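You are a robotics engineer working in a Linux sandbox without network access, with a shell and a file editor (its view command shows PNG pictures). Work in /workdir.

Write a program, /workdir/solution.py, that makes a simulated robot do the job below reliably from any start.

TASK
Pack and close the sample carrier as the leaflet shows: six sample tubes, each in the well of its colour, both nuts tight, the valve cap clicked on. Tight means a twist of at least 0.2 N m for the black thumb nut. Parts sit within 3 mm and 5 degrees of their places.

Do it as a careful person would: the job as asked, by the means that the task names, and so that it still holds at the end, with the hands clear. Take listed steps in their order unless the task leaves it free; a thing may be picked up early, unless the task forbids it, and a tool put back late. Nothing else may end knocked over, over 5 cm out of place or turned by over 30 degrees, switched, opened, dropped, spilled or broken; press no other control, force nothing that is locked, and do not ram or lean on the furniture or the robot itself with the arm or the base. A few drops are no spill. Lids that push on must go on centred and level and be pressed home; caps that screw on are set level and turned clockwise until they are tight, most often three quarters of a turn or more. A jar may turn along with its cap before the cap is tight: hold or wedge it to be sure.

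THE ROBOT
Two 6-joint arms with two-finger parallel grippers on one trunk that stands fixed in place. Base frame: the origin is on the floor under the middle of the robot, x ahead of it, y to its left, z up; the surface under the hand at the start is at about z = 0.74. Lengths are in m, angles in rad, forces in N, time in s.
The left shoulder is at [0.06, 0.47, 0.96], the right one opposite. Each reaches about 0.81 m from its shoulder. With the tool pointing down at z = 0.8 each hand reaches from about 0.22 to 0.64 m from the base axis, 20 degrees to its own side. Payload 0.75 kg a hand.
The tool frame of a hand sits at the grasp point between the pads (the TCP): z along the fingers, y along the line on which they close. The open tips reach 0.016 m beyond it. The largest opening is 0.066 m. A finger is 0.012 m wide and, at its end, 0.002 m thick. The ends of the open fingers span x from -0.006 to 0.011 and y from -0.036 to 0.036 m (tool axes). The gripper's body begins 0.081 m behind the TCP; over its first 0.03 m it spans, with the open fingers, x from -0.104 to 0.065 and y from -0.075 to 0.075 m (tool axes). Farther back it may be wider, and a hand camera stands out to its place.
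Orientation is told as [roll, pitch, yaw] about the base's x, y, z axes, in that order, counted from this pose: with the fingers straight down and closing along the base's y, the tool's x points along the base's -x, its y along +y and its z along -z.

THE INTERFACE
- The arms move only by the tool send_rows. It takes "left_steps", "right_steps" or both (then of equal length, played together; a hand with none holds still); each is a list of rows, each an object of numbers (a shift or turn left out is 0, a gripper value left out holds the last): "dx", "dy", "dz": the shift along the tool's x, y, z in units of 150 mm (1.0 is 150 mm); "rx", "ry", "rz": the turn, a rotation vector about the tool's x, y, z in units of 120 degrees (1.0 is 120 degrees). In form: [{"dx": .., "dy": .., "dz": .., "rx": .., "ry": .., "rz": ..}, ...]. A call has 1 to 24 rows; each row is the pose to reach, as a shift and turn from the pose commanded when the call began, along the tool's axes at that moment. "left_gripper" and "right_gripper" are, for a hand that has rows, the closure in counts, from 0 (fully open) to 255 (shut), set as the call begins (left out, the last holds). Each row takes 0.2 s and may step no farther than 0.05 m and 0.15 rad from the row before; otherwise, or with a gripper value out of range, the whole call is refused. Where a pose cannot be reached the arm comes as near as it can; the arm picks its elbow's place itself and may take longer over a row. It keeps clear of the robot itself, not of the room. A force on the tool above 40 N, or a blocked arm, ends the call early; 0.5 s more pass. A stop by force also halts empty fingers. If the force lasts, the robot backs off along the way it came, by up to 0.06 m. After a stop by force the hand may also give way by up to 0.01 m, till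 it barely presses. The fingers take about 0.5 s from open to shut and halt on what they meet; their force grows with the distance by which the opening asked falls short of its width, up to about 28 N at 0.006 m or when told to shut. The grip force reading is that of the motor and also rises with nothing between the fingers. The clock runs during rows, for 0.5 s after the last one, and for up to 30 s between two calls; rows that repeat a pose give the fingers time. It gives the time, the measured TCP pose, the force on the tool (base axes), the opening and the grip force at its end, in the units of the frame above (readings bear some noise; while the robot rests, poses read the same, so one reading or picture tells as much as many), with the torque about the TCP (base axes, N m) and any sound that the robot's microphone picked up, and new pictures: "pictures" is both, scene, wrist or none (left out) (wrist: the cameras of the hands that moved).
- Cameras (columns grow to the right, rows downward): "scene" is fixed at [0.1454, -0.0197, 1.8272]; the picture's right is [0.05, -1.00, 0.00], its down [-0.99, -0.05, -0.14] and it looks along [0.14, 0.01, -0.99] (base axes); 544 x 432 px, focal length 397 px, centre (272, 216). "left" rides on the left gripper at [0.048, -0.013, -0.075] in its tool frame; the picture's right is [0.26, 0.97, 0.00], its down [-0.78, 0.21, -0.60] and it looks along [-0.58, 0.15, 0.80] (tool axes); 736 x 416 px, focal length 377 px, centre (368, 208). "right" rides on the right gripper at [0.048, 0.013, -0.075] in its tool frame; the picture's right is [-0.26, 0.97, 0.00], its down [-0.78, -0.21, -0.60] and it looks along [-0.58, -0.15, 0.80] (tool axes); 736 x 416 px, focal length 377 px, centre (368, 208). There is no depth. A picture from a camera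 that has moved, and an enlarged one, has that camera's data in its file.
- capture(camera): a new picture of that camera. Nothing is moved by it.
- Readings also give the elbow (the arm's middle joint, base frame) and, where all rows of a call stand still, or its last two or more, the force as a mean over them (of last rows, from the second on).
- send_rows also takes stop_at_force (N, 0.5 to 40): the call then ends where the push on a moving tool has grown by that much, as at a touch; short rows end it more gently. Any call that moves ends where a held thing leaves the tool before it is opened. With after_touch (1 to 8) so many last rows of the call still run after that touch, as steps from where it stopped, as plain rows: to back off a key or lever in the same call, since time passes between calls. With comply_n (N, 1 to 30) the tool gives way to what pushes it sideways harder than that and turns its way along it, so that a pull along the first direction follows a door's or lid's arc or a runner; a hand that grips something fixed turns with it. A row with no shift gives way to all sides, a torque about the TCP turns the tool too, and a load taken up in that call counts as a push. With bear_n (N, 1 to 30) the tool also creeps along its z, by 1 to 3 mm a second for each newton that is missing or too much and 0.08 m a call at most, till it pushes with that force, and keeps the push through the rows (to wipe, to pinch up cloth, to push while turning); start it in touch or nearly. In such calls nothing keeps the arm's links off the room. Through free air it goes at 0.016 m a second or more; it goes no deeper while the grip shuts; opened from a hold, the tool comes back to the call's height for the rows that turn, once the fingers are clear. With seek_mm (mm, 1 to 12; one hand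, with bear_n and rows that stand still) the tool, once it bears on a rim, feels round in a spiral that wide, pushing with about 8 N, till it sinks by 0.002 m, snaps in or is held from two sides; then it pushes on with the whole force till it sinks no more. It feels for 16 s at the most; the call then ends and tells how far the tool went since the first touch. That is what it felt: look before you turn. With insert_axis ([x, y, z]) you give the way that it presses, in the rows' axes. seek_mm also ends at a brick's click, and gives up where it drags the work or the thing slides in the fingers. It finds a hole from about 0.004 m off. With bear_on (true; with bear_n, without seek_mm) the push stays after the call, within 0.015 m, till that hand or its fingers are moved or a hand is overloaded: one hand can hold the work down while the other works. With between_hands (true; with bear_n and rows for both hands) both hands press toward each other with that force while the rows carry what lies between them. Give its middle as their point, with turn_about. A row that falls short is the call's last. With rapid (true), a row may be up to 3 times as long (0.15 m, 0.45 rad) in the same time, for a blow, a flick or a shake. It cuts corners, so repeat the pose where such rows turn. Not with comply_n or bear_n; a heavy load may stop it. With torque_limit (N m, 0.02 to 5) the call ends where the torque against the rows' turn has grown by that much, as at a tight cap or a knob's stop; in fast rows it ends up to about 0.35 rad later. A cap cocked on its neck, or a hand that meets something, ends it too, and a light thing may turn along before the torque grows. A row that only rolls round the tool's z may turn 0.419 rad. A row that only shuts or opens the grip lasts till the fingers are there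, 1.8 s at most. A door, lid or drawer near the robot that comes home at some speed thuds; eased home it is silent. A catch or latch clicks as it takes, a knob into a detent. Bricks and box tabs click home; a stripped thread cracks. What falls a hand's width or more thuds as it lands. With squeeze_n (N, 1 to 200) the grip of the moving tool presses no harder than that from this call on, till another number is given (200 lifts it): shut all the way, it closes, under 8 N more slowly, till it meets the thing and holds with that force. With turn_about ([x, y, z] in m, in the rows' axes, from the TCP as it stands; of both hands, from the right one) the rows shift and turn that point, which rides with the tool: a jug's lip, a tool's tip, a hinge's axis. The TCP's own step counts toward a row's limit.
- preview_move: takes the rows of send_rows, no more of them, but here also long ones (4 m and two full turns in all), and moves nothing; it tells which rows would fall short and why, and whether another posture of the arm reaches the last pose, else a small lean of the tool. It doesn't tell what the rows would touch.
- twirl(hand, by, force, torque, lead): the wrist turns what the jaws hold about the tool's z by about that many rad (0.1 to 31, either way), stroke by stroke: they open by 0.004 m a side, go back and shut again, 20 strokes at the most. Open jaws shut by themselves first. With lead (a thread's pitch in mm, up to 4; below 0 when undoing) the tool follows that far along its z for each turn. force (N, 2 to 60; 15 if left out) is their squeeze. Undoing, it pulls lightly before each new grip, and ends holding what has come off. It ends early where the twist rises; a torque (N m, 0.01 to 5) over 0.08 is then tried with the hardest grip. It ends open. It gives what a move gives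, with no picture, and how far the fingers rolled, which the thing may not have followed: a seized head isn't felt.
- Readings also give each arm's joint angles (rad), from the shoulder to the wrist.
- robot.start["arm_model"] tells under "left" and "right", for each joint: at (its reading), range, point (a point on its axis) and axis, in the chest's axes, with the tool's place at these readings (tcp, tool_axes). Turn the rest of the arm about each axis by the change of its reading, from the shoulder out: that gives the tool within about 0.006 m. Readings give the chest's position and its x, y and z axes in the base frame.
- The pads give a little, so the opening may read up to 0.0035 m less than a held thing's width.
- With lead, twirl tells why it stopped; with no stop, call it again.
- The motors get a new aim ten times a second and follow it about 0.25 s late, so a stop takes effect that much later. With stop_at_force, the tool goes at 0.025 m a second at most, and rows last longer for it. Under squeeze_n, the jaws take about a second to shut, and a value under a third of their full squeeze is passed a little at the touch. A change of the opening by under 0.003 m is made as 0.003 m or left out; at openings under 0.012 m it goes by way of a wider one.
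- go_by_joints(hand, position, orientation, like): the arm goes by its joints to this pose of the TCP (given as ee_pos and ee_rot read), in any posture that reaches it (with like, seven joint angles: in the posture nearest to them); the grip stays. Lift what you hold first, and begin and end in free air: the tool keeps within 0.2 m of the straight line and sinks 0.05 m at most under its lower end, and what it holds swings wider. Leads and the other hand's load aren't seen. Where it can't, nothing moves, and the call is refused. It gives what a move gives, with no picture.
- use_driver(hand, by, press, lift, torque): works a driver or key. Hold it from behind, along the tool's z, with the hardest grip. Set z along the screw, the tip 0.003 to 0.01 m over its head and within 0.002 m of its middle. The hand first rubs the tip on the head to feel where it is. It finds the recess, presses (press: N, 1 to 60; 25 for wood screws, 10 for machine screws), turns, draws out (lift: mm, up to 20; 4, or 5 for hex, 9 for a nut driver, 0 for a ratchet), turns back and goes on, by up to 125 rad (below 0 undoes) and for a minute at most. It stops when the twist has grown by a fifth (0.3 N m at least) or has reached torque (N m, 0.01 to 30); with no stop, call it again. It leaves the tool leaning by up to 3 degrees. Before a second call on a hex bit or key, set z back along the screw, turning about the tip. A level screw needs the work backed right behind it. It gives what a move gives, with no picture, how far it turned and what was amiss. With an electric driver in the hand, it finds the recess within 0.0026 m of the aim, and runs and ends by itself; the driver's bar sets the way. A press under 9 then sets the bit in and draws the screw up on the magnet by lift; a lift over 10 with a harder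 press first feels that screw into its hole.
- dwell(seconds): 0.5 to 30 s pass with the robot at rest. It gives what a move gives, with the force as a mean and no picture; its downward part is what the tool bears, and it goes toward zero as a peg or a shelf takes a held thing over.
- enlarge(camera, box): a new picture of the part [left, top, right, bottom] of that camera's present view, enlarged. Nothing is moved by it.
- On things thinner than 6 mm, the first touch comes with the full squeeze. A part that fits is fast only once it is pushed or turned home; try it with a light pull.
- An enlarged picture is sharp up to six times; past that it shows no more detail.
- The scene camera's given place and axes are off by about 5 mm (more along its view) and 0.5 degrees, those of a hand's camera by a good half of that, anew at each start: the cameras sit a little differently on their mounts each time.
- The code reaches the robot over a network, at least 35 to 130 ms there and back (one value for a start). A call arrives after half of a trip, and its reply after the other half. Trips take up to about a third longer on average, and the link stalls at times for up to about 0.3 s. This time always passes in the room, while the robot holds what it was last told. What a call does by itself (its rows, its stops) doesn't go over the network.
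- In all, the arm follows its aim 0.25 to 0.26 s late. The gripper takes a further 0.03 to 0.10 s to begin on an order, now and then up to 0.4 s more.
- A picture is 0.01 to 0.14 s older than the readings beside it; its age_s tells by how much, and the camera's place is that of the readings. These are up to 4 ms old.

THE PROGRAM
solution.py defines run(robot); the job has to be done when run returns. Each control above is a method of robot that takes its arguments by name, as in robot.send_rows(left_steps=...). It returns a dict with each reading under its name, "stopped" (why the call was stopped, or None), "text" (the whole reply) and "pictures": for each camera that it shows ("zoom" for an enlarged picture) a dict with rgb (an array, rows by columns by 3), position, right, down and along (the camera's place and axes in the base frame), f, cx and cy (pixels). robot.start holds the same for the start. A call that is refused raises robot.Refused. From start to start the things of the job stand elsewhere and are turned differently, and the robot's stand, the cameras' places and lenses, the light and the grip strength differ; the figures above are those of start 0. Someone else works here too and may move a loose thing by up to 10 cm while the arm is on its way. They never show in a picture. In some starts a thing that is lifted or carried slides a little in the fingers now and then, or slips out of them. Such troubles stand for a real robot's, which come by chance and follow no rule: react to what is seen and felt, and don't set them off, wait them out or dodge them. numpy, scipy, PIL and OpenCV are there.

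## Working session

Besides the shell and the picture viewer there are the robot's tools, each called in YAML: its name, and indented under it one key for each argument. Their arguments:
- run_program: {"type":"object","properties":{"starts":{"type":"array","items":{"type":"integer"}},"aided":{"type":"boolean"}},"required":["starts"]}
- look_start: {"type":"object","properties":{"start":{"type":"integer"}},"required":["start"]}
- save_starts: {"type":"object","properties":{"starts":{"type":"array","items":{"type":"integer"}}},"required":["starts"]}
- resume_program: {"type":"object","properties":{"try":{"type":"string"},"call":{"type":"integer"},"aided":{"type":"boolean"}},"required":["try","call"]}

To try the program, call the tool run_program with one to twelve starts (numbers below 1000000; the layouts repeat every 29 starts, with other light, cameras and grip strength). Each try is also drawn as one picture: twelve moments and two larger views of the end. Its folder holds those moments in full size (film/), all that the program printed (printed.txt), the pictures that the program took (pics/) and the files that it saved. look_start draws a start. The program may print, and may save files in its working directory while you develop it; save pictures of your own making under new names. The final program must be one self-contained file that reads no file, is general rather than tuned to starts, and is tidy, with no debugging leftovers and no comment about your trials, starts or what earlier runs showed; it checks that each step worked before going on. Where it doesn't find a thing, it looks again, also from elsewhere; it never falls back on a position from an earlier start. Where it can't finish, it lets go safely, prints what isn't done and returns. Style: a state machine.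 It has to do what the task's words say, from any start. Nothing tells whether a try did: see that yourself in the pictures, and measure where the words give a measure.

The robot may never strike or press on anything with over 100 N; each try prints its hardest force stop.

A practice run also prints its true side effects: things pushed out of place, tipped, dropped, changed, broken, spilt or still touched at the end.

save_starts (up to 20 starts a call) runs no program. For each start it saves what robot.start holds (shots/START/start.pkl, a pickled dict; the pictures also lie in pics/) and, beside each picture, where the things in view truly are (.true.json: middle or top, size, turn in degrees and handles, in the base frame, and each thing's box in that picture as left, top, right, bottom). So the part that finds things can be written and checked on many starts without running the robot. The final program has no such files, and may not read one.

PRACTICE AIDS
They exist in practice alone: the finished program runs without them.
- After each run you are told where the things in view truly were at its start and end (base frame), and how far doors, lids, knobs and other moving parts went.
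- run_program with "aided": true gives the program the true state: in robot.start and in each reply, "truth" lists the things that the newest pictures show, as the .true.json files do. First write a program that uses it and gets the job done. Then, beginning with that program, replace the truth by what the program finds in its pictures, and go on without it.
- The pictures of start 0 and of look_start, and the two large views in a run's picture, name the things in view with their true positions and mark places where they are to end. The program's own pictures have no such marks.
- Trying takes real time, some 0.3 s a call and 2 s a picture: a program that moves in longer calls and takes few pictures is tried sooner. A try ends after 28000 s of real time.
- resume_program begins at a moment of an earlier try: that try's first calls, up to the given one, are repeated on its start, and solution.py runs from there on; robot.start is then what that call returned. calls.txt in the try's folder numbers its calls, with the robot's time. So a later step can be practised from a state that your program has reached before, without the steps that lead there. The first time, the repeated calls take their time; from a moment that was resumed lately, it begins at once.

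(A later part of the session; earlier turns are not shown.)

```bash
cd /workdir && cat src/c_vision.py src/d_parts.py
```

```text
# ---------------------------------------------------------------- pictures and outlines

def camera_pose(picture):
    pose = shift(*picture['position'])
    pose[:3, :3] = Rotation.from_matrix(np.c_[picture['right'], picture['down'], picture['along']]).as_matrix()
    return pose


class View:
    """A picture with the pose of its camera."""

    def __init__(self, picture, pose=None):
        self.rgb = picture['rgb'].astype(np.float32)
        self.size = np.array(self.rgb.shape[1::-1])
        self.f = picture['f']
        self.centre = np.array([picture['cx'], picture['cy']]) - 0.5
        self.pose = camera_pose(picture) if pose is None else pose
        self.hidden = np.zeros(self.rgb.shape[:2], np.float32)
        self.cues = {}

    @property
    def eye(self):
        return self.pose[:3, 3]

    def pixels(self, points):
        local = carry(inv(self.pose), points)
        return self.centre + self.f * local[..., :2] / np.maximum(local[..., 2:], 1e-3)

    def on_plane(self, pixels, height):
        pixels = np.asarray(pixels, float)
        rays = np.insert((pixels - self.centre) / self.f, 2, 1, -1) @ self.pose[:3, :3].T
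        return self.eye + rays * (height - self.eye[2]) / rays[..., 2:]

    def scale(self, point):
        """Pixels to a metre at that point."""
        return self.f / max(carry(inv(self.pose), point)[2], 0.02)

    def shows(self, pixels):
        inside = ((pixels > 3) & (pixels < self.size - 4)).all(-1)
        return inside & (sample(self.hidden, pixels) == 0)

    def hide(self, points):
        """Marks what lies behind the convex hull of the points."""
        local = carry(inv(self.pose), points)
        front, back = local[local[:, 2] > 0.004], local[local[:, 2] <= 0.004]
        cuts = front[:, None] + (back - front[:, None]) * ((front[:, None, 2:] - 0.004) / (front[:, None, 2:] - back[:, 2:]))
        local = np.r_[front, cuts.reshape(-1, 3)]
        if len(local):
            hull = cv2.convexHull(np.int32(self.centre + self.f * local[:, :2] / local[:, 2:]))
            cv2.fillConvexPoly(self.hidden, hull, 1.0)
            cv2.polylines(self.hidden, [hull], True, 1.0, 5)

    def cue(self, name):
        """The picture as one number a pixel, high where the named quality is."""
        if name not in self.cues:
            self.cues[name] = cv2.GaussianBlur(cue_of(self.rgb, name), (0, 0), 0.7)
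        return self.cues[name]


def sample(image, pixels):
    pixels = np.asarray(pixels, np.float32)
    if not pixels.size:
        return np.zeros(pixels.shape[:-1] + image.shape[2:], np.float32)
    grid = pixels.reshape(-1, pixels.shape[-2] if pixels.ndim > 2 else 1, 2)
    values = cv2.remap(image, grid, None, cv2.INTER_LINEAR, borderMode=cv2.BORDER_REPLICATE)
    return values.reshape(pixels.shape[:-1] + image.shape[2:])


MIXES = dict(red=(1, -1, 0), orange=(0.8, 0, -1), yellow=(0.3, 0.5, -1), green=(-1.2, 1.2, 0), blue=(-1, 0, 1),
             white=(-0.3, 0, 1.3), dark=(-0.3, -0.4, -0.3))


def cue_of(rgb, name):
    if name == 'any':
        return rgb
    return rgb.max(-1) if name == 'bright' else rgb @ np.float32(MIXES[name])


@dataclass
class Edges:
    """Points on a thing's outline, with the way it runs there, its outer side and what marks the inner one."""
    points: np.ndarray
    along: np.ndarray
    outward: np.ndarray
    cues: np.ndarray

    def __getitem__(self, keep):
        return Edges(self.points[keep], self.along[keep], self.outward[keep], self.cues[keep])


def joined(parts):
    return Edges(*(np.concatenate([getattr(part, name) for part in parts])
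                   for name in ('points', 'along', 'outward', 'cues')))


def circle(centre, radius, cue, side=1):
    count = int(np.clip(radius / (0.4 * MM), 16, 90))
    rays = spokes(np.arange(count) * 2 * np.pi / count)
    return Edges(centre + radius * rays, np.cross(Z, rays), side * rays, np.full(count, cue, object))


def band(eye, radius, low, high, cue, closed='', at=0 * Z):
    """The outline of a cylinder's wall, and of its 'top' and 'bottom' where these look the same."""
    eye, parts = eye - at, []
    for end, height, way in (('top', high, 1), ('bottom', low, -1)):
        rim = circle(at + Z * height, radius, cue)
        facing = rim.outward @ eye > radius
        if end in closed and way * (eye[2] - height) > 0:
            parts.append(rim[~facing])
        else:
            rim.outward[:] = way * Z
            parts.append(rim[facing])
    if flat(eye) > 1.3 * radius:
        count = int(np.clip((high - low) / (1.2 * MM), 3, 24))
        rays = np.repeat(spokes(np.arctan2(eye[1], eye[0]) + np.arccos(radius / flat(eye)) * np.array([1, -1])), count, 0)
        heights = np.tile(np.linspace(low, high, count + 2)[1:-1], 2)
        parts.append(Edges(at + radius * rays + heights[:, None] * Z, Z + 0 * rays, rays, np.full(2 * count, cue, object)))
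    return joined(parts)


def rounded(discs, height, cue):
    """The outline of a belt round discs (x, y, radius), which are listed anticlockwise."""
    discs, parts = np.array(discs), []
    runs = np.roll(discs, -1, 0) - discs
    normals = np.arctan2(runs[:, 1], runs[:, 0]) - np.arccos(-runs[:, 2] / np.hypot(runs[:, 0], runs[:, 1]))
    for disc, run, before, after in zip(discs, runs, np.roll(normals, 1), normals):
        arc = (after - before) % (2 * np.pi)
        bend, straight = int(arc * disc[2] / (2.5 * MM)), int(flat(run) / (4 * MM))
        rays = spokes(np.r_[before + arc * np.arange(bend) / bend, [after] * straight])
        moved = disc + np.r_[[0] * bend, np.arange(straight) / straight][:, None] * run
        points = np.c_[moved[:, :2], [height] * len(rays)] + moved[:, 2:] * rays
        parts.append(Edges(points, np.cross(Z, rays), rays, np.full(len(rays), cue, object)))
    return joined(parts)


def crosses(points, eye, posts):
    """Whether the line from each point to the eye goes through one of the posts (x, y, radius, low, high)."""
    rays, blocked = eye - points, np.zeros(len(points), bool)
    rise = np.where(abs(rays[:, 2]) < 1e-9, 1e-9, rays[:, 2])
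    for x, y, radius, low, high in posts:
        ends = np.sort([(low - points[:, 2]) / rise, (high - points[:, 2]) / rise], 0)
        first, last = np.maximum(ends[0], 0), np.minimum(ends[1], 1)
        apart = points[:, :2] - [x, y]
        nearest = np.clip(-(apart * rays[:, :2]).sum(1) / (np.square(rays[:, :2]).sum(1) + 1e-12), first, last)
        blocked |= (first < last) & (np.linalg.norm(apart + nearest[:, None] * rays[:, :2], axis=1) < radius)
    return blocked


def in_sight(eye, parts, posts):
    edges = joined(parts)
    return edges[~crosses(edges.points, eye, posts)]


def traced(view, shape, pose):
    """The shape's edges that the view can show, with their pixels and outward normals."""
    edges = shape(carry(inv(pose), view.eye))
    pixels = view.pixels(carry(pose, edges.points))
    along = unit(view.pixels(carry(pose, edges.points + 1e-4 * edges.along)) - pixels)
    normals = along[:, ::-1] * [1, -1]
    outward = view.pixels(carry(pose, edges.points + 1e-4 * edges.outward)) - pixels
    normals *= np.where((normals * outward).sum(1) < 0, -1, 1)[:, None]
    keep = view.shows(pixels)
    return edges[keep], pixels[keep], normals[keep]


def steps_across(view, cues, pixels, normals, width=1.0):
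    """How much each edge's cue falls from its inner to its outer side at the pixels (edges x trials x 2)."""
    falls = np.zeros(pixels.shape[:2], np.float32)
    for name in set(cues):
        mine = cues == name
        image, across = view.cue(name), width * normals[mine, None]
        fall = sample(image, pixels[mine] - across) - sample(image, pixels[mine] + across)
        falls[mine] = fall if fall.ndim == 2 else np.linalg.norm(fall, axis=-1) / 1.7
    return falls


def match(view, shape, pose, reach):
    """Seeks each edge of the shape across its run, within reach metres."""
    edges, pixels, normals = traced(view, shape, pose)
    span = max(reach * view.scale(pose[:3, 3]), 2.0)
    offsets = np.linspace(-span, span, 2 * int(span * 1.5) + 1)
    trials = pixels[:, None] + normals[:, None] * offsets[:, None]
    falls = steps_across(view, edges.cues, trials, normals) * view.shows(trials)
    inner = falls[:, 1:-1]
    peaks = np.where((inner >= falls[:, :-2]) & (inner >= falls[:, 2:]), np.maximum(inner, 0), 0)
    best = (np.sqrt(peaks) * np.exp(-0.7 * (offsets[1:-1] / span) ** 2)).argmax(1) + 1
    rows = np.arange(len(best))
    before, top, after = falls[rows, best - 1], falls[rows, best], falls[rows, best + 1]
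    found = offsets[best] + (offsets[1] - offsets[0]) * np.clip((before - after) / (2 * (before - 2 * top + after) - 1e-6), -1, 1)
    weights = np.clip((peaks[rows, best - 1] - 5) / 15, 0, 1)
    return edges.points, pixels + normals * found[:, None], normals, weights, span


@dataclass
class Fit:
    pose: np.ndarray
    information: np.ndarray
    support: float
    count: int


def refine(views, shape, guess, slack, reaches=(2, 1.2, 0.7, 0.5), start=None):
    """The pose near the guess that lays the shape's edges on those in the views.

    slack: how far the guess may be off along and about the shape's own axes; reaches are in mm.
    """
    pose, prior = guess if start is None else start, 1 / np.square(slack)
    for reach in reaches:
        matches = [(view, *match(view, shape, pose, reach * MM)) for view in views]
        for _ in range(3):
            information, pull = np.zeros((6, 6)), -prior * untwist(inv(guess) @ pose)
            agreeing = total = 0
            for view, points, targets, normals, weights, span in matches:
                seen = inv(view.pose) @ pose
                local = carry(seen, points)
                slope = local[:, :2] / local[:, 2:]
                miss = ((targets - view.centre - view.f * slope) * normals).sum(1)
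                push = np.c_[normals, -(normals * slope).sum(1)] * view.f / local[:, 2:] @ seen[:3, :3]
                lever = np.c_[push, np.cross(points, push)]
                trust = weights / (1 + (miss / max(0.5, span / 4)) ** 2)
                information += lever.T @ (lever * trust[:, None])
                pull += lever.T @ (trust * miss)
                agreeing += (weights * (abs(miss) < max(1.0, 0.25 * MM * view.scale(pose[:3, 3])))).sum()
                total += len(points)
            pose = pose @ twist(np.linalg.solve(information + np.diag(prior), pull))
    return Fit(pose, information, agreeing / max(total, 1), total)


def slide(view, shape, pose, window, grain):
    """The best sideways shift of the shape in the picture, within window metres, and its score."""
    edges, pixels, normals = traced(view, shape, pose)
    if len(pixels) < 10:
        return 0.0, pose
    scale = view.scale(pose[:3, 3])
    stride = max(grain * scale, 1.0)
    ticks = np.arange(-int(window * scale / stride), int(window * scale / stride) + 1) * stride
    shifts = np.stack(np.meshgrid(ticks, ticks), -1).reshape(-1, 2)
    few = slice(None, None, len(pixels) // 150 + 1)
    falls = steps_across(view, edges.cues[few], pixels[few, None] + shifts, normals[few], stride)
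    scores = np.clip(falls, -10, 40).mean(0)
    before = unit(carry(inv(view.pose), pose[:3, 3]))
    after = unit(before / before[2] + np.append(shifts[scores.argmax()], 0) / view.f)
    return float(scores.max()), view.pose @ turn(np.cross(before, after)) @ inv(view.pose) @ pose


# ---------------------------------------------------------------- the parts (origins under their middles)

PLATE_TOP, BLOCK_TOP, WELL_FLOOR, STUD_TOP = 0.015, 0.033, 0.017, 0.038
WELLS = 0.035 * spokes((30 + 60 * np.arange(6)) * DEG)
STUDS = np.array([[0.095, 0, 0], [-0.095, 0, 0]])
COLOURS = ('red', 'yellow', 'green', 'blue', 'white', 'orange')


def post(radius, low, high, at=0 * Z):
    return at[0], at[1], radius, low, high


def cores(posts):
    """The posts a little shrunk, so that they do not hide their own edges."""
    return [(x, y, radius - 0.5 * MM, low + 0.4 * MM, high - 0.6 * MM) for x, y, radius, low, high in posts]


def slab(length, width, height, radius):
    """Posts that fill a rounded box."""
    xs, ys = (np.linspace(radius - size / 2, size / 2 - radius, int(size / radius)) for size in (length, width))
    return [(x, y, radius, 0, height) for x in xs for y in ys]


def corners(length, width, radius):
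    return [(x * (length / 2 - radius), y * (width / 2 - radius), radius) for x, y in ((1, 1), (-1, 1), (-1, -1), (1, -1))]


def well_rings(eye):
    return joined([circle(well + Z * 0.0334, radius, 'bright', side) for well in WELLS
                   for radius, side in ((0.0170, 1), (0.0151, -1))])


BASE_POSTS = [post(0.052, 0, BLOCK_TOP)] + [post(0.003, 0, STUD_TOP, stud) for stud in STUDS]


def base_shape(eye):
    studs = [band(eye, 0.0029, PLATE_TOP, 0.0374, 'any', 'top', stud) for stud in STUDS]
    return in_sight(eye, [well_rings(eye), rounded(corners(0.228, 0.136, 0.03), PLATE_TOP, 'any'), *studs,
                          band(eye, 0.0519, PLATE_TOP, BLOCK_TOP, 'dark', 'top')], cores(BASE_POSTS))


GASKET_WALL = 0.0563
GASKET_POSTS = [post(0.005, 0, 0.006, GASKET_WALL * ray) for ray in spokes(np.arange(48) * 7.5 * DEG)]


def gasket_shape(eye):
    inner = circle(Z * 0.0055, 0.0526, 'green', -1)
    inner.points[inner.outward @ eye > -0.0526, 2] = 0.0005
    return joined([band(eye, 0.0598, 0.0005, 0.0055, 'green', 'top bottom'), inner])


TUBE_POSTS = [post(0.0137, 0, 0.043), post(0.0114, 0.043, 0.062)]


def tube_shape(cue):
    def shape(eye):
        return in_sight(eye, [band(eye, 0.01135, 0.0508, 0.0615, cue, 'top'), band(eye, 0.0137, 0.0173, 0.0413, cue)],
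                        cores([post(0.0137, 0, 0.0413), post(0.01135, 0.0508, 0.062)]))
    return shape


def desiccant_shape(eye):
    return in_sight(eye, [band(eye, 0.0105, 0.0002, 0.0099, 'any'), band(eye, 0.0105, 0.0099, 0.0738, 'any'),
                          band(eye, 0.0105, 0.0738, 0.0836, 'any'), circle(Z * 0.084, 0.010, 'any')],
                    cores([post(0.0105, 0, 0.084)]))


KEEPER_POSTS = [post(0.047, 0, 0.003), post(0.016, 0.003, 0.019)]


def keeper_shape(eye):
    return in_sight(eye, [circle(Z * 0.003, 0.0471, 'any'), circle(Z * 0.019, 0.0158, 'any'),
                          circle(Z * 0.019, 0.0114, 'dark')], cores(KEEPER_POSTS[1:]))


FLANGE_TOP, BELL_SEAT = 0.008, 0.021
KNOB_POSTS = [post(0.013, 0.086, 0.111), post(0.005, 0.111, 0.121)]
BELL_POSTS = [post(0.057, 0, 0.086), *KNOB_POSTS] + [post(0.064 - 0.05 * share, 0, FLANGE_TOP, stud * share)
                                                     for stud in STUDS for share in (0, 0.4, 0.7, 1)]


def flange_shape(eye):
    outline = rounded([(0.095, 0, 0.0139), (0, 0, 0.064), (-0.095, 0, 0.0139), (0, 0, 0.064)], FLANGE_TOP, 'any')
    holes = [circle(stud + Z * FLANGE_TOP, 0.0033, 'dark') for stud in STUDS]
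    return in_sight(eye, [outline, *holes, circle(Z * FLANGE_TOP, 0.053, 'bright', -1)], cores(KNOB_POSTS))


def bell_shape(eye):
    return joined([flange_shape(eye), in_sight(eye, [
        circle(Z * 0.0864, 0.057, 'any'), band(eye, 0.0128, 0.0864, 0.1105, 'any', 'top'),
        band(eye, 0.0049, 0.111, 0.1205, 'any', 'top')], cores(KNOB_POSTS))])


def nut_shape(eye):
    return joined([band(eye, 0.0129, 0.0054, 0.0137, 'dark', 'top'), circle(Z * 0.014, 0.0033, 'dark')])


def cap_shape(eye):
    return band(eye, 0.00847, 0.0, 0.0143, 'red', 'top bottom')


def holder_shape(eye):
    return rounded(corners(0.18, 0.1, 0.008), 0.018, 'any')


@dataclass(eq=False)
class Part:
    """A thing on the table.

    width: across the place that is gripped; tips: how high on it the fingertips come;
    seat and entry: the height of its foot on the base when it is home, and when it first meets its rim;
    play: how far off its axis may be as it enters.
    """
    name: str
    shape: object
    posts: list
    width: float = 0.0
    tips: float = 0.0
    seat: float = 0.0
    entry: float = 0.0
    play: float = 0.6 * MM
    mass: float = 0.02
    pose: np.ndarray = None
    station: np.ndarray = field(default_factory=lambda: np.zeros(3))
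    packed: bool = False

    @property
    def height(self):
        return max(high for *_, high in self.posts)

    @property
    def radius(self):
        return max(np.hypot(x, y) + radius for x, y, radius, *_ in self.posts)

    @property
    def place(self):
        return self.pose[:3, 3]

    def home(self, base):
        return base @ shift(*self.station + Z * self.seat)

    def release(self, base):
        """Where it is let go: the gasket has to fall the last bit, as no finger fits between it and the block."""
        return base @ shift(z=BLOCK_TOP) if self.name == 'gasket' else self.home(base)

    def bounds(self, pose, spare):
        return carry(pose, around(0 * Z, self.radius + spare, spare, self.height + spare))

    def hulls(self, pose, spare=1.5 * MM):
        """Convex sets of points that together hold the part."""
        return [carry(pose, around([x, y, low], 1.08 * radius + spare, spare, high - low + spare))
                for x, y, radius, low, high in self.posts]

    def posts_at(self, pose):
        posts = np.array(self.posts)
        feet = carry(pose, np.c_[posts[:, :2], posts[:, 3]])
        return np.c_[feet[:, :2], posts[:, 2], feet[:, 2], feet[:, 2] + posts[:, 4] - posts[:, 3]]


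def all_parts():
    """The parts of the job in the leaflet's order, then the things that are only in the way."""
    parts = [Part('gasket', gasket_shape, GASKET_POSTS, 0.007, 0.002, PLATE_TOP, BLOCK_TOP),
             *[Part(f'{colour} tube', tube_shape('any' if colour == 'white' else colour), TUBE_POSTS, 0.023, 0.0495,
                    WELL_FLOOR, BLOCK_TOP, 0.9 * MM) for colour in COLOURS],
             Part('desiccant', desiccant_shape, [post(0.011, 0, 0.084)], 0.021, 0.068, WELL_FLOOR, BLOCK_TOP),
             Part('keeper', keeper_shape, KEEPER_POSTS, 0.032, 0.006, WELL_FLOOR + 0.062, WELL_FLOOR + 0.084),
             Part('bell', bell_shape, BELL_POSTS, 0.026, 0.090, BELL_SEAT, STUD_TOP, 0.5 * MM, 0.25),
             *[Part(name, nut_shape, [post(0.013, 0, 0.014)], 0.026, 0.005, BELL_SEAT + FLANGE_TOP, STUD_TOP, 0.5 * MM)
               for name in ('first nut', 'second nut')],
             Part('valve cap', cap_shape, [post(0.0085, 0, 0.016)], 0.017, 0.004, BELL_SEAT + 0.111, BELL_SEAT + 0.121),
             Part('base', base_shape, BASE_POSTS + slab(0.232, 0.14, PLATE_TOP, 0.025)),
             Part('holder', holder_shape, slab(0.186, 0.106, 0.018, 0.02)),
             Part('purple tube', tube_shape('any'), TUBE_POSTS),
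             Part('gasket rest', None, [post(0.075, 0, 0.005)])]
    return {part.name: part for part in parts}


# ---------------------------------------------------------------- the hand's own bulk (tool frame)

TIP = 0.016


def hand_blocks(gap):
    """Convex blocks, each as two rectangles (z, x from, x to, y from, y to)."""
    finger = [(TIP, -0.006, 0.007, 0, 0.002), (-0.032, -0.021, 0.021, 0.002, 0.022),
              (-0.05, -0.027, 0.027, 0.003, 0.027), (-0.072, -0.022, 0.022, 0.003, 0.027)]
    blocks = [((-0.071, -0.022, 0.022, -0.078, 0.078), (-0.098, -0.024, 0.033, -0.078, 0.078)),
              ((-0.098, -0.036, 0.026, -0.03, 0.03), (-0.21, -0.04, 0.04, -0.04, 0.04)),
              ((-0.067, 0.04, 0.066, -0.024, 0.024), (-0.092, 0.04, 0.066, -0.024, 0.024)),
              ((-0.093, -0.112, -0.08, -0.025, 0.025), (-0.137, -0.122, -0.036, -0.025, 0.025))]
    for side in (1, -1):
        levels = [(z, x0, x1, side * (gap / 2 + y0), side * (gap / 2 + y1)) for z, x0, x1, y0, y1 in finger]
        blocks += zip(levels, levels[1:])
    return np.array([[[(x, y, z) for x in (x0, x1) for y in (y0, y1)] for z, x0, x1, y0, y1 in block]
                     for block in blocks]).reshape(-1, 8, 3)


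def hand_points(gap):
    """Points along the edges of those blocks."""
    pairs = [(i, i | bit) for i in range(8) for bit in (1, 2, 4) if not i & bit]
    return np.concatenate([np.linspace(block[i], block[j], int(np.linalg.norm(block[i] - block[j]) / 0.012) + 2)
                           for block in hand_blocks(gap) for i, j in pairs])


def clearance(points, posts):
    """The least distance from the points to the posts."""
    aside = np.hypot(points[:, :1] - posts[:, 0], points[:, 1:2] - posts[:, 1]) - posts[:, 2]
    above = points[:, 2:] - posts[:, 4]
    return float(np.where((aside > 0) & (above > 0), np.hypot(aside, above), np.maximum(aside, above)).min())
```

```bash
cd /workdir && cat src/e_eyes.py src/f_plan.py
```

```text
# ---------------------------------------------------------------- the cameras and their calibration

SCENE_ERROR_SIZES = np.r_[5 * MM, 5 * MM, 10 * MM, [0.5 * DEG] * 3]


class Eyes:
    """Takes pictures, and learns from sights of the wells where the cameras and hands truly are."""

    def __init__(self, link, arms):
        self.link, self.arms = link, arms
        self.blank = {name: View(picture) for name, picture in link.reply['pictures'].items()}
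        self.scene_errors = np.zeros(6)
        self.sights = []

    def camera(self, name, q=None):
        if name == 'scene':
            return self.blank[name].pose @ twist(self.scene_errors)
        arm = self.arms[name]
        return arm.tool_at(arm.q if q is None else q) @ arm.lens()

    def look(self, name, points):
        """A picture of that camera, enlarged so that it just holds the points."""
        whole = self.blank[name]
        pixels = whole.pixels(carry(whole.pose @ inv(self.camera(name)), points))
        low, high = np.clip(pixels.min(0), 0, whole.size), np.clip(pixels.max(0), 0, whole.size)
        size = whole.size * np.clip(((high - low) / whole.size).max(), 1 / 6, 1)
        return self.enlarge(name, np.clip((low + high - size) / 2, 0, whole.size - size), size)

    def enlarge(self, name, corner, size):
        box = np.round(np.r_[corner, corner + size]).astype(int).tolist()
        view = View(self.link.call('enlarge', camera=name, box=box)['pictures']['zoom'], self.camera(name))
        view.source = name, None if name == 'scene' else self.arms[name].q
        for arm in self.arms.values():
            blocks = carry(arm.pose, hand_blocks(arm.gap))
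            for block in blocks[4:] if arm.side == name else [*blocks, *arm.link_blocks()]:
                view.hide(block)
        return view

    def note(self, name, view, fit):
        """Keeps a sight of the wells."""
        spread = 0.5 * np.linalg.inv(fit.information) + np.diag(np.repeat([0.15 * MM, 0.06 * DEG], 3) ** 2)
        q = None if name == 'scene' else self.arms[name].q
        self.sights.append((name, q, inv(fit.pose) @ view.pose, np.linalg.cholesky(np.linalg.inv(spread)).T))

    def calibrate(self, base):
        """Fits the errors of both arms and of the scene camera to all sights; gives the base's pose."""
        sizes = np.r_[ERROR_SIZES, ERROR_SIZES, SCENE_ERROR_SIZES, 0.05, 0.05, 0.2]

        def unpack(scaled):
            values = scaled * sizes
            errors = dict(left=values[:18], right=values[18:36], scene=values[36:42])
            return errors, base @ upright([*values[42:44], 0], values[44])

        def misses(scaled):
            errors, placed = unpack(scaled)
            rows = [scaled]
            for name, q, camera_from_base, whiten in self.sights:
                if name == 'scene':
                    camera = self.blank[name].pose @ twist(errors[name])
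                else:
                    camera = self.arms[name].tool_at(q, errors[name]) @ self.arms[name].lens(errors[name])
                rows.append(whiten @ untwist(camera_from_base @ inv(camera) @ placed))
            return np.concatenate(rows)

        now = np.r_[self.arms['left'].errors, self.arms['right'].errors, self.scene_errors, 0, 0, 0] / sizes
        result = least_squares(misses, now, loss='soft_l1', f_scale=2.5, max_nfev=12, ftol=1e-3)
        errors, placed = unpack(result.x)
        self.scene_errors = errors['scene']
        for name, arm in self.arms.items():
            aimed = arm.joints(arm.goal)
            arm.errors = errors[name]
            arm.goal = arm.tool_at(aimed)
        self.residual = result.fun[45:].reshape(-1, 6)
        return placed


def gaze(arm, target, heading, lean, height, row=-0.3):
    """The tool pose at that height from which the hand's camera sees the target above the fingertips."""
    pose = shift(z=height) @ pointing(heading, lean)
    camera = pose @ arm.lens()
    ray = camera[:3, :3] @ [0.08 * arm.sign, row, 1]
    return shift(*target - camera[:3, 3] - ray * (target[2] - camera[2, 3]) / ray[2]) @ pose


def viewpoints(arm, target, count):
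    """Tool poses, as unlike as can be, from which the hand's camera sees the target between the fingers."""
    chance, lens = np.random.default_rng(0), arm.lens()
    ray = lens[:3, :3] @ unit(np.array([0.02, -0.22, 1.0]))
    found = []
    for _ in range(3000):
        pose = pointing(arm.heading_to(target), chance.uniform(-0.3, 0.8)) @ turn(X * chance.uniform(-0.4, 0.4))
        pose = pose @ turn(Z * chance.uniform(-2.6, 2.6))
        pose[:3, 3] = target - carry(pose, lens[:3, 3] + ray * chance.uniform(0.2, 0.34))
        clear = pose[2, 3] > 0.905 and pose[0, 3] < target[0] + 0.06
        if clear and (pose[:3, :3] @ ray)[2] < -0.6 and arm.margin(pose) > 0.1:
            found.append(pose)
        if len(found) == 150:
            break
    if not found:
        raise GiveUp(f'the {arm.side} hand cannot look at the base')
    joints = np.array([arm.joints(pose) for pose in found]) * [3, 2, 2, 2, 2, 1]
    chosen = [int(abs(joints[:, 5]).argmin())]
    while len(chosen) < min(count, len(found)):
        chosen.append(int(np.linalg.norm(joints[:, None] - joints[chosen], axis=2).min(1).argmax()))
    return [found[i] for i in sorted(chosen, key=lambda i: joints[i, 5])]



# ---------------------------------------------------------------- choosing grips

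PAD = 0.012
OPEN_BY, RELEASE_BY = 0.014, 0.006
PLATFORM = np.array([[0.176 - 50, 0, 50, 0, 0.83]])
LEAFLET_SLOPE = 0.4
HEADINGS = np.arange(36) * 10 * DEG
LEANS = np.array([-20, -10, 0, 10, 20, 30, 40, 50]) * DEG


def tool_on(part, place, heading, lean, aside=0.0):
    """The tool's pose when it holds the part upright at that place."""
    height = part.tips + (TIP - PAD) * np.cos(lean) + 0.0065 * abs(np.sin(lean))
    return upright(place, heading) @ shift(y=aside, z=height) @ pointing(0, lean) @ shift(z=-PAD)


class Site:
    """The surroundings of a place where a hand is to work on a part."""

    def __init__(self, parts, part, pose, gap):
        self.points = hand_points(gap)
        self.place = pose[:3, 3]
        posts = standing_posts(parts, part)
        apart = np.hypot(*(posts[:, :2] - self.place[:2]).T)
        self.posts = posts[apart < max(0.26, apart.min() + MM)]
        self.own = np.array([row for row in part.posts_at(pose) if row[4] < self.place[2] + part.tips] or PLATFORM)
        self.leaflet = max(parts['base'].place[0] + 0.13, self.place[0] + part.radius + 0.015)

    def room(self, arm, tool):
        """The least distance from the hand to anything else; below zero they meet."""
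        points = carry(tool, self.points)
        low = points[points[:, 2] < TABLE + 0.17]
        room = (self.leaflet + LEAFLET_SLOPE * (points[:, 2] - TABLE) - points[:, 0]).min() + 0.005
        if len(low):
            room = min(room, clearance(low, self.posts), 0.005 + clearance(low, self.own), low[:, 2].min() - TABLE + 0.005)
        if tool[0, 3] < 0.36:
            room = min(room, 0.002 + clearance(carry(arm.as_read(arm.joints(tool)), self.points), PLATFORM))
        return room

    def cost(self, arm, tool, rise):
        margin = min(arm.margin(tool), arm.margin(shift(z=rise) @ tool))
        room = self.room(arm, tool) if margin > 0 else 0
        if room < 0.5 * MM:
            return np.inf
        q = arm.joints(tool)
        return 8 * max(0.25 - margin, 0) + 3 * MM / min(room, 0.012) + 0.15 * q[5] ** 2 + 0.3 * q[3] ** 2


def standing_posts(parts, *without):
    return np.concatenate([part.posts_at(part.pose) for part in parts.values()
                           if part.pose is not None and part not in without])


@dataclass
class Plan:
    """Tool poses to take a part and to put it down."""
    arm: Arm
    take: np.ndarray
    put: np.ndarray
    cost: float


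def rise_for(place):
    """How far a part goes straight up from there, or comes straight down."""
    return max(TABLE + 0.11 - place[2], 0.03)


def plan_move(parts, arm, part, goal, leans=LEANS, headings=HEADINGS):
    """The best way for that arm to bring the part to the goal pose, or None."""
    start, end = Site(parts, part, part.pose, part.width + OPEN_BY), Site(parts, part, goal, part.width + RELEASE_BY)
    best = None
    for lean in leans:
        for aside in (GASKET_WALL, -GASKET_WALL) if part.name == 'gasket' else (0,):
            puts = [tool_on(part, end.place, heading, lean, aside) for heading in headings]
            put_costs = np.array([end.cost(arm, tool, rise_for(end.place)) for tool in puts])
            if part.name == 'bell':
                turned = yaw_of(part.pose) - yaw_of(goal)
                pairs = [(heading + turned + half, i) for i, heading in enumerate(headings) for half in (0, np.pi)]
            else:
                pairs = [(heading, put_costs.argmin()) for heading in HEADINGS]
            for heading, i in pairs:
                if put_costs[i] < np.inf:
                    take = tool_on(part, start.place, heading, lean, aside)
                    cost = start.cost(arm, take, rise_for(start.place)) + put_costs[i] + 2 * (lean - 10 * DEG) ** 2
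                    if cost < (best.cost if best else np.inf):
                        best = Plan(arm, take, puts[i], cost)
    return best


def free_spots(parts, part):
    """Places on the table between the arms, the roomiest first."""
    grid = np.array([(x, y, TABLE) for x in np.arange(0.25, 0.46, 0.01) for y in np.arange(-0.14, 0.17, 0.01)])
    posts = standing_posts(parts, part)
    room = (np.hypot(grid[:, :1] - posts[:, 0], grid[:, 1:2] - posts[:, 1]) - posts[:, 2]).min(1) - part.radius
    far = np.hypot(grid[:, 0] - 0.06, abs(grid[:, 1]) + 0.47)
    worth = np.minimum(room, 0.04) - 0.15 * np.maximum(far - 0.56, 0) - 0.3 * np.maximum(0.29 - grid[:, 0], 0)
    spots = []
    for i in np.argsort(-worth):
        if room[i] > 0.008 and len(spots) < 6 and all(flat(grid[i] - spot) > 0.035 for spot in spots):
            spots.append(grid[i])
    return spots


@dataclass
class Strokes:
    """How a hand turns a nut: from the heading clockwise by the arc."""
    arm: Arm
    lean: float
    heading: float
    arc: float
    cost: float


def plan_strokes(parts, arm, nut, goal):
    """The best strokes that the arm can make round the nut's place, or None."""
    site, step = Site(parts, nut, goal, nut.width + 0.008), 5 * DEG
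    inward = np.arctan2(*(parts['base'].place - site.place)[1::-1])
    best = None
    for lean in np.arange(-10, 45, 5) * DEG:
        run = []
        for heading in inward + np.arange(-18, 54) * step:
            tool = tool_on(nut, site.place, heading, lean)
            fits = min(arm.margin(tool), arm.margin(shift(z=0.04) @ tool)) > 0.02 and site.room(arm, tool) > 1.5 * MM
            run = run[-12:] + [heading] if fits else []
            if len(run) > 6:
                arc = heading - run[0]
                cost = 1 / arc + 2 * lean ** 2 + 0.5 * (1 - np.cos(heading - arc / 2 - inward))
                if best is None or cost < best.cost:
                    best = Strokes(arm, lean, heading, arc, cost)
    return best
```

```bash
cd /workdir && cat src/g_hand.py
```

```text
# ---------------------------------------------------------------- handling parts

STANDING = np.array([4 * MM, 4 * MM, 1 * MM, 0.3 * DEG, 0.3 * DEG, 3 * DEG])
BASE_SLACK = np.array([2 * MM, 2 * MM, 1 * MM, 0.25 * DEG, 0.25 * DEG, 1 * DEG])
HELD = np.array([1 * MM, 1 * MM, 1 * MM, 2 * DEG, 2 * DEG, 2 * DEG])


class Hand:
    """An arm at work, with the part that it holds."""

    def __init__(self, arm, eyes, parts):
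        self.arm, self.eyes, self.parts = arm, eyes, parts
        self.part = self.held = None

    @property
    def carried(self):
        return self.arm.pose @ self.held

    def go(self, move, *arguments, **options):
        stopped = move(*arguments, **options)
        if stopped:
            raise Setback(f'the {self.arm.side} arm was stopped: {stopped}')

    def raised(self, pose, height):
        """The pose lifted to that height, and drawn toward the shoulder if it is out of reach there."""
        pose = shift(z=max(height - pose[2, 3], 0)) @ pose
        inward = -5 * MM * spokes(self.arm.heading_to(pose[:3, 3]))
        for _ in range(12):
            if self.arm.joints(pose)[2] > JOINT_LOW[2] - 0.05:
                break
            pose = shift(*inward) @ pose
        return pose

    def travel(self, pose):
        """Up, across and down to the pose, over all that stands between."""
        arm = self.arm
        posts = np.r_[standing_posts(self.parts, self.part), PLATFORM]
        track = np.linspace(arm.goal[:2, 3], pose[:2, 3], 20)
        apart = np.linalg.norm(track[:, None] - posts[:, :2], axis=2).min(0) - posts[:, 2]
        top = posts[apart < 0.09 + (self.part.radius if self.part else 0), 4].max(initial=TABLE + 0.03)
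        bulk = hand_points(arm.gap)
        if self.part:
            bulk = np.r_[bulk, self.part.bounds(self.held, 0)]
        height = top + 0.025 - min((bulk @ end[2, :3]).min() for end in (arm.goal, pose))
        if arm.goal[2, 3] < height - 0.003:
            self.go(arm.line, self.raised(arm.goal, height), pace=0.03)
        self.go(arm.swing, self.raised(pose, height))
        if pose[2, 3] < height - 0.003:
            self.go(arm.line, pose, pace=0.025)

    def park(self):
        self.travel(shift(*self.arm.shoulder + [0.17, 0, 0.05]) @ pointing(0))

    def face(self, target, heading, lean, height):
        """Takes the camera to where it sees the target, as near to the wished pose as the arm can."""
        arm = self.arm
        tries = [(abs(turned) + 2 * abs(leant) + 4 * abs(lifted), gaze(arm, target, heading + turned, lean + leant, height + lifted))
                 for turned in np.arange(-6, 6) * 30 * DEG for leant in np.arange(-2, 4) * 10 * DEG for lifted in (0, 0.04)]
        tries = [(cost, pose) for cost, pose in tries if arm.margin(pose) > 0.03 and pose[0, 3] < max(target[0], 0.4) + 0.02]
        if not tries:
            raise Setback(f'the {arm.side} hand cannot look there')
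        self.travel(min(tries, key=lambda entry: entry[0])[1])

    def watch(self, target):
        """Looks at the target from the side, out of the other arm's way."""
        self.arm.grip(FULL_GAP, rows=1)
        self.face(target, self.arm.heading_to(target) - 15 * DEG * -self.arm.sign, 35 * DEG, target[2] + 0.17)

    def locate(self, part, window, least=0.3):
        """Finds a standing part anew in the hand's camera."""
        view = self.eyes.look(self.arm.side, part.bounds(part.pose, window + 0.005))
        moved = slide(view, part.shape, part.pose, window, 0.7 * MM)[1]
        middle = Z * part.height / 2
        place = view.on_plane(view.pixels(carry(moved, middle)), part.place[2] + middle[2]) - middle
        fit = refine([view], part.shape, upright(place, yaw_of(part.pose)), STANDING)
        keep('locate', view, name=part.name, fit=fit.pose, guess=part.pose)
        print('  locate', part.name, untwist(inv(part.pose) @ fit.pose) * UNITS, round(fit.support, 2), fit.count)
        if fit.support < least:
            raise Setback(f'the {part.name} is not where it was seen')
        part.pose = upright(fit.pose[:3, 3], yaw_of(fit.pose))

    def pick(self, part, take):
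        arm, relative = self.arm, inv(part.pose) @ take
        arm.grip(FULL_GAP, rows=1)
        heading = yaw_of(take @ DOWN)
        self.face(part.place + Z * part.height / 2, heading, 5 * DEG, max(0.885, TABLE + 2 * part.radius + part.height / 2))
        self.locate(part, 0.012)
        arm.grip(part.width + OPEN_BY, rows=1)
        self.travel(shift(z=part.height - part.tips + 0.008) @ part.pose @ relative)
        rough = part.pose
        self.locate(part, 0.003)
        if part.radius > 0.05:
            part.pose = rough
        take = part.pose @ relative
        self.go(arm.line, take, pace=0.006)
        print('  at grasp', err(arm))
        if np.linalg.norm(arm.miss(Z * PAD)) > 2 * MM:
            arm.trim += 0.7 * (arm.joints(take) - arm.q)
            arm.settle(take, [Z * PAD], 1.5 * MM)
        before = arm.pose
        gap = arm.grip(0, rows=5, squeeze_n=8 if part.name == 'gasket' else 200)
        print('  gap', round(gap * 1000, 1), err(arm))
        if not part.width - 0.006 < gap < part.width + 0.004:
            raise Setback(f'the {part.name} was not gripped')
        self.part, self.held = part, inv(before) @ part.pose
        self.held[1, 3] = inv(relative)[1, 3]
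        arm.load = part.mass
        self.go(arm.line, shift(z=0.03) @ arm.goal, pace=0.008)
        print('  lifted', err(arm))

    def study_hold(self, views):
        fit = refine(views, self.part.shape, self.carried, HELD)
        for view in views:
            keep('hold', view, name=self.part.name, fit=fit.pose, guess=self.carried)
        print('  hold', untwist(inv(self.carried) @ fit.pose) * UNITS, round(fit.support, 2), fit.count)
        self.held = inv(self.arm.pose) @ fit.pose

    def aim(self, near, goal):
        """The tool pose close to near that brings the held part to the goal."""
        pose = near @ self.held
        tool = turn(np.cross(pose[:3, 2], goal[:3, 2])) @ near
        if self.part.name == 'bell':
            tool = turn(Z * wrapped(yaw_of(goal) - yaw_of(pose), np.pi)) @ tool
        return shift(*goal[:3, 3] - (tool @ self.held)[:3, 3]) @ tool

    def let_go(self, pose):
        arm, part = self.arm, self.part
        arm.grip(arm.gap + RELEASE_BY + 0.002, rows=3)
        part.pose, self.part, arm.load = pose, None, 0.0
        self.go(arm.line, shift(z=0.03) @ arm.goal, pace=0.01)

    def put_down(self, put, spot):
        arm, goal = self.arm, shift(*spot)
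        self.travel(shift(z=0.03) @ self.aim(put, goal))
        self.study_hold([self.eyes.look(arm.side, self.part.bounds(self.carried, 0.012))])
        put = self.aim(put, goal)
        self.go(arm.line, shift(z=0.008) @ put, pace=0.008)
        self.go(arm.line, shift(z=-0.002 - arm.miss(0 * Z)[2]) @ put, pace=0.003)
        print('  put down', (self.carried[:3, 3] - spot) * 1000)
        self.let_go(upright([*self.carried[:2, 3], TABLE]))

    def see_base(self, name):
        """A picture of the base with the held part over it, and the base's pose as it shows there."""
        base = self.parts['base']
        points = np.r_[around(base.place, 0.075 if name == self.arm.side else 0.12, 0, 0.035), self.part.bounds(self.carried, 0.005)]
        view = self.eyes.look(name, points)
        clear = view.hidden.copy()
        for hull in self.part.hulls(self.carried, 3 * MM):
            view.hide(hull)
        for part in self.parts.values():
            if part.packed and part.name != 'gasket':
                for hull in part.hulls(part.pose):
                    view.hide(hull)
        fit = refine([view], base.shape, base.pose, BASE_SLACK, (3, 2, 1.2, 0.7, 0.5))
        keep('base', view, name='base', fit=fit.pose, guess=base.pose, hidden=view.hidden > 0)
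        print('  base', name, untwist(inv(base.pose) @ fit.pose) * UNITS, round(fit.support, 2), fit.count)
        view.hidden = clear
        return view, fit

    def line_up(self, put, watchers=()):
        """Measures the held part against the base; gives the tool's pose for its release."""
        sights = [self.see_base(name) for name in (*watchers, self.arm.side)]
        base = sights[0][1].pose
        for view, fit in sights:
            view.pose = base @ inv(fit.pose) @ view.pose
        self.study_hold([view for view, _ in sights])
        self.parts['base'].pose = upright([*base[:2, 3], TABLE], yaw_of(base))
        return self.aim(put, self.part.release(base))

    def seat(self, put, watchers=()):
        arm, part, base = self.arm, self.part, self.parts['base']
        depth = part.entry - (part.release(base.pose)[2, 3] - TABLE)
        put = self.aim(put, part.release(base.pose))
        self.travel(shift(z=depth + 0.012) @ put)
        for attempt in range(4):
            put = self.line_up(put, watchers)
            feet = carry(self.held, STUDS if part.name == 'bell' else [0 * Z])
            arm.settle(shift(z=depth + 0.0025) @ put, feet, part.play)
            if part.name == 'gasket':
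                self.go(arm.line, shift(z=-0.004) @ put, pace=0.002)
                print('  gasket down', err(arm))
                return
            self.go(arm.line, shift(z=depth - 0.006) @ put, pace=0.002)
            print('  entering', arm.miss(feet[0]) * 1000, err(arm))
            if arm.miss(self.held[:3, 3])[2] < 0.004:
                self.go(arm.line, shift(z=-0.003) @ put, pace=0.004)
                print('  home', arm.miss(feet[0]) * 1000, err(arm))
                return
            self.go(arm.line, shift(z=depth + 0.012) @ put, pace=0.008)
        raise Setback(f'the {part.name} does not go in')

    def press_gasket(self, bearing):
        """Pushes the gasket down with the shut fingertips, at that bearing from the block."""
        arm, base, gasket = self.arm, self.parts['base'], self.parts['gasket']
        spot = base.place + 0.0585 * spokes(bearing) + Z * (PLATE_TOP + 0.008)
        tools = [upright(spot, bearing + side) @ pointing(0, lean) @ shift(z=-TIP)
                 for side in (np.pi / 2, -np.pi / 2) for lean in LEANS]
        tool = min(tools, key=lambda tool: 8 * max(0.2 - arm.margin(tool), 0) + tilt_of(tool @ DOWN))
        arm.grip(0, rows=1)
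        self.travel(shift(z=0.02) @ tool)
        self.go(arm.line, shift(z=-0.006) @ tool, pace=0.003)
        print('  pressed', err(arm))
        self.go(arm.line, shift(z=0.03) @ tool)
```

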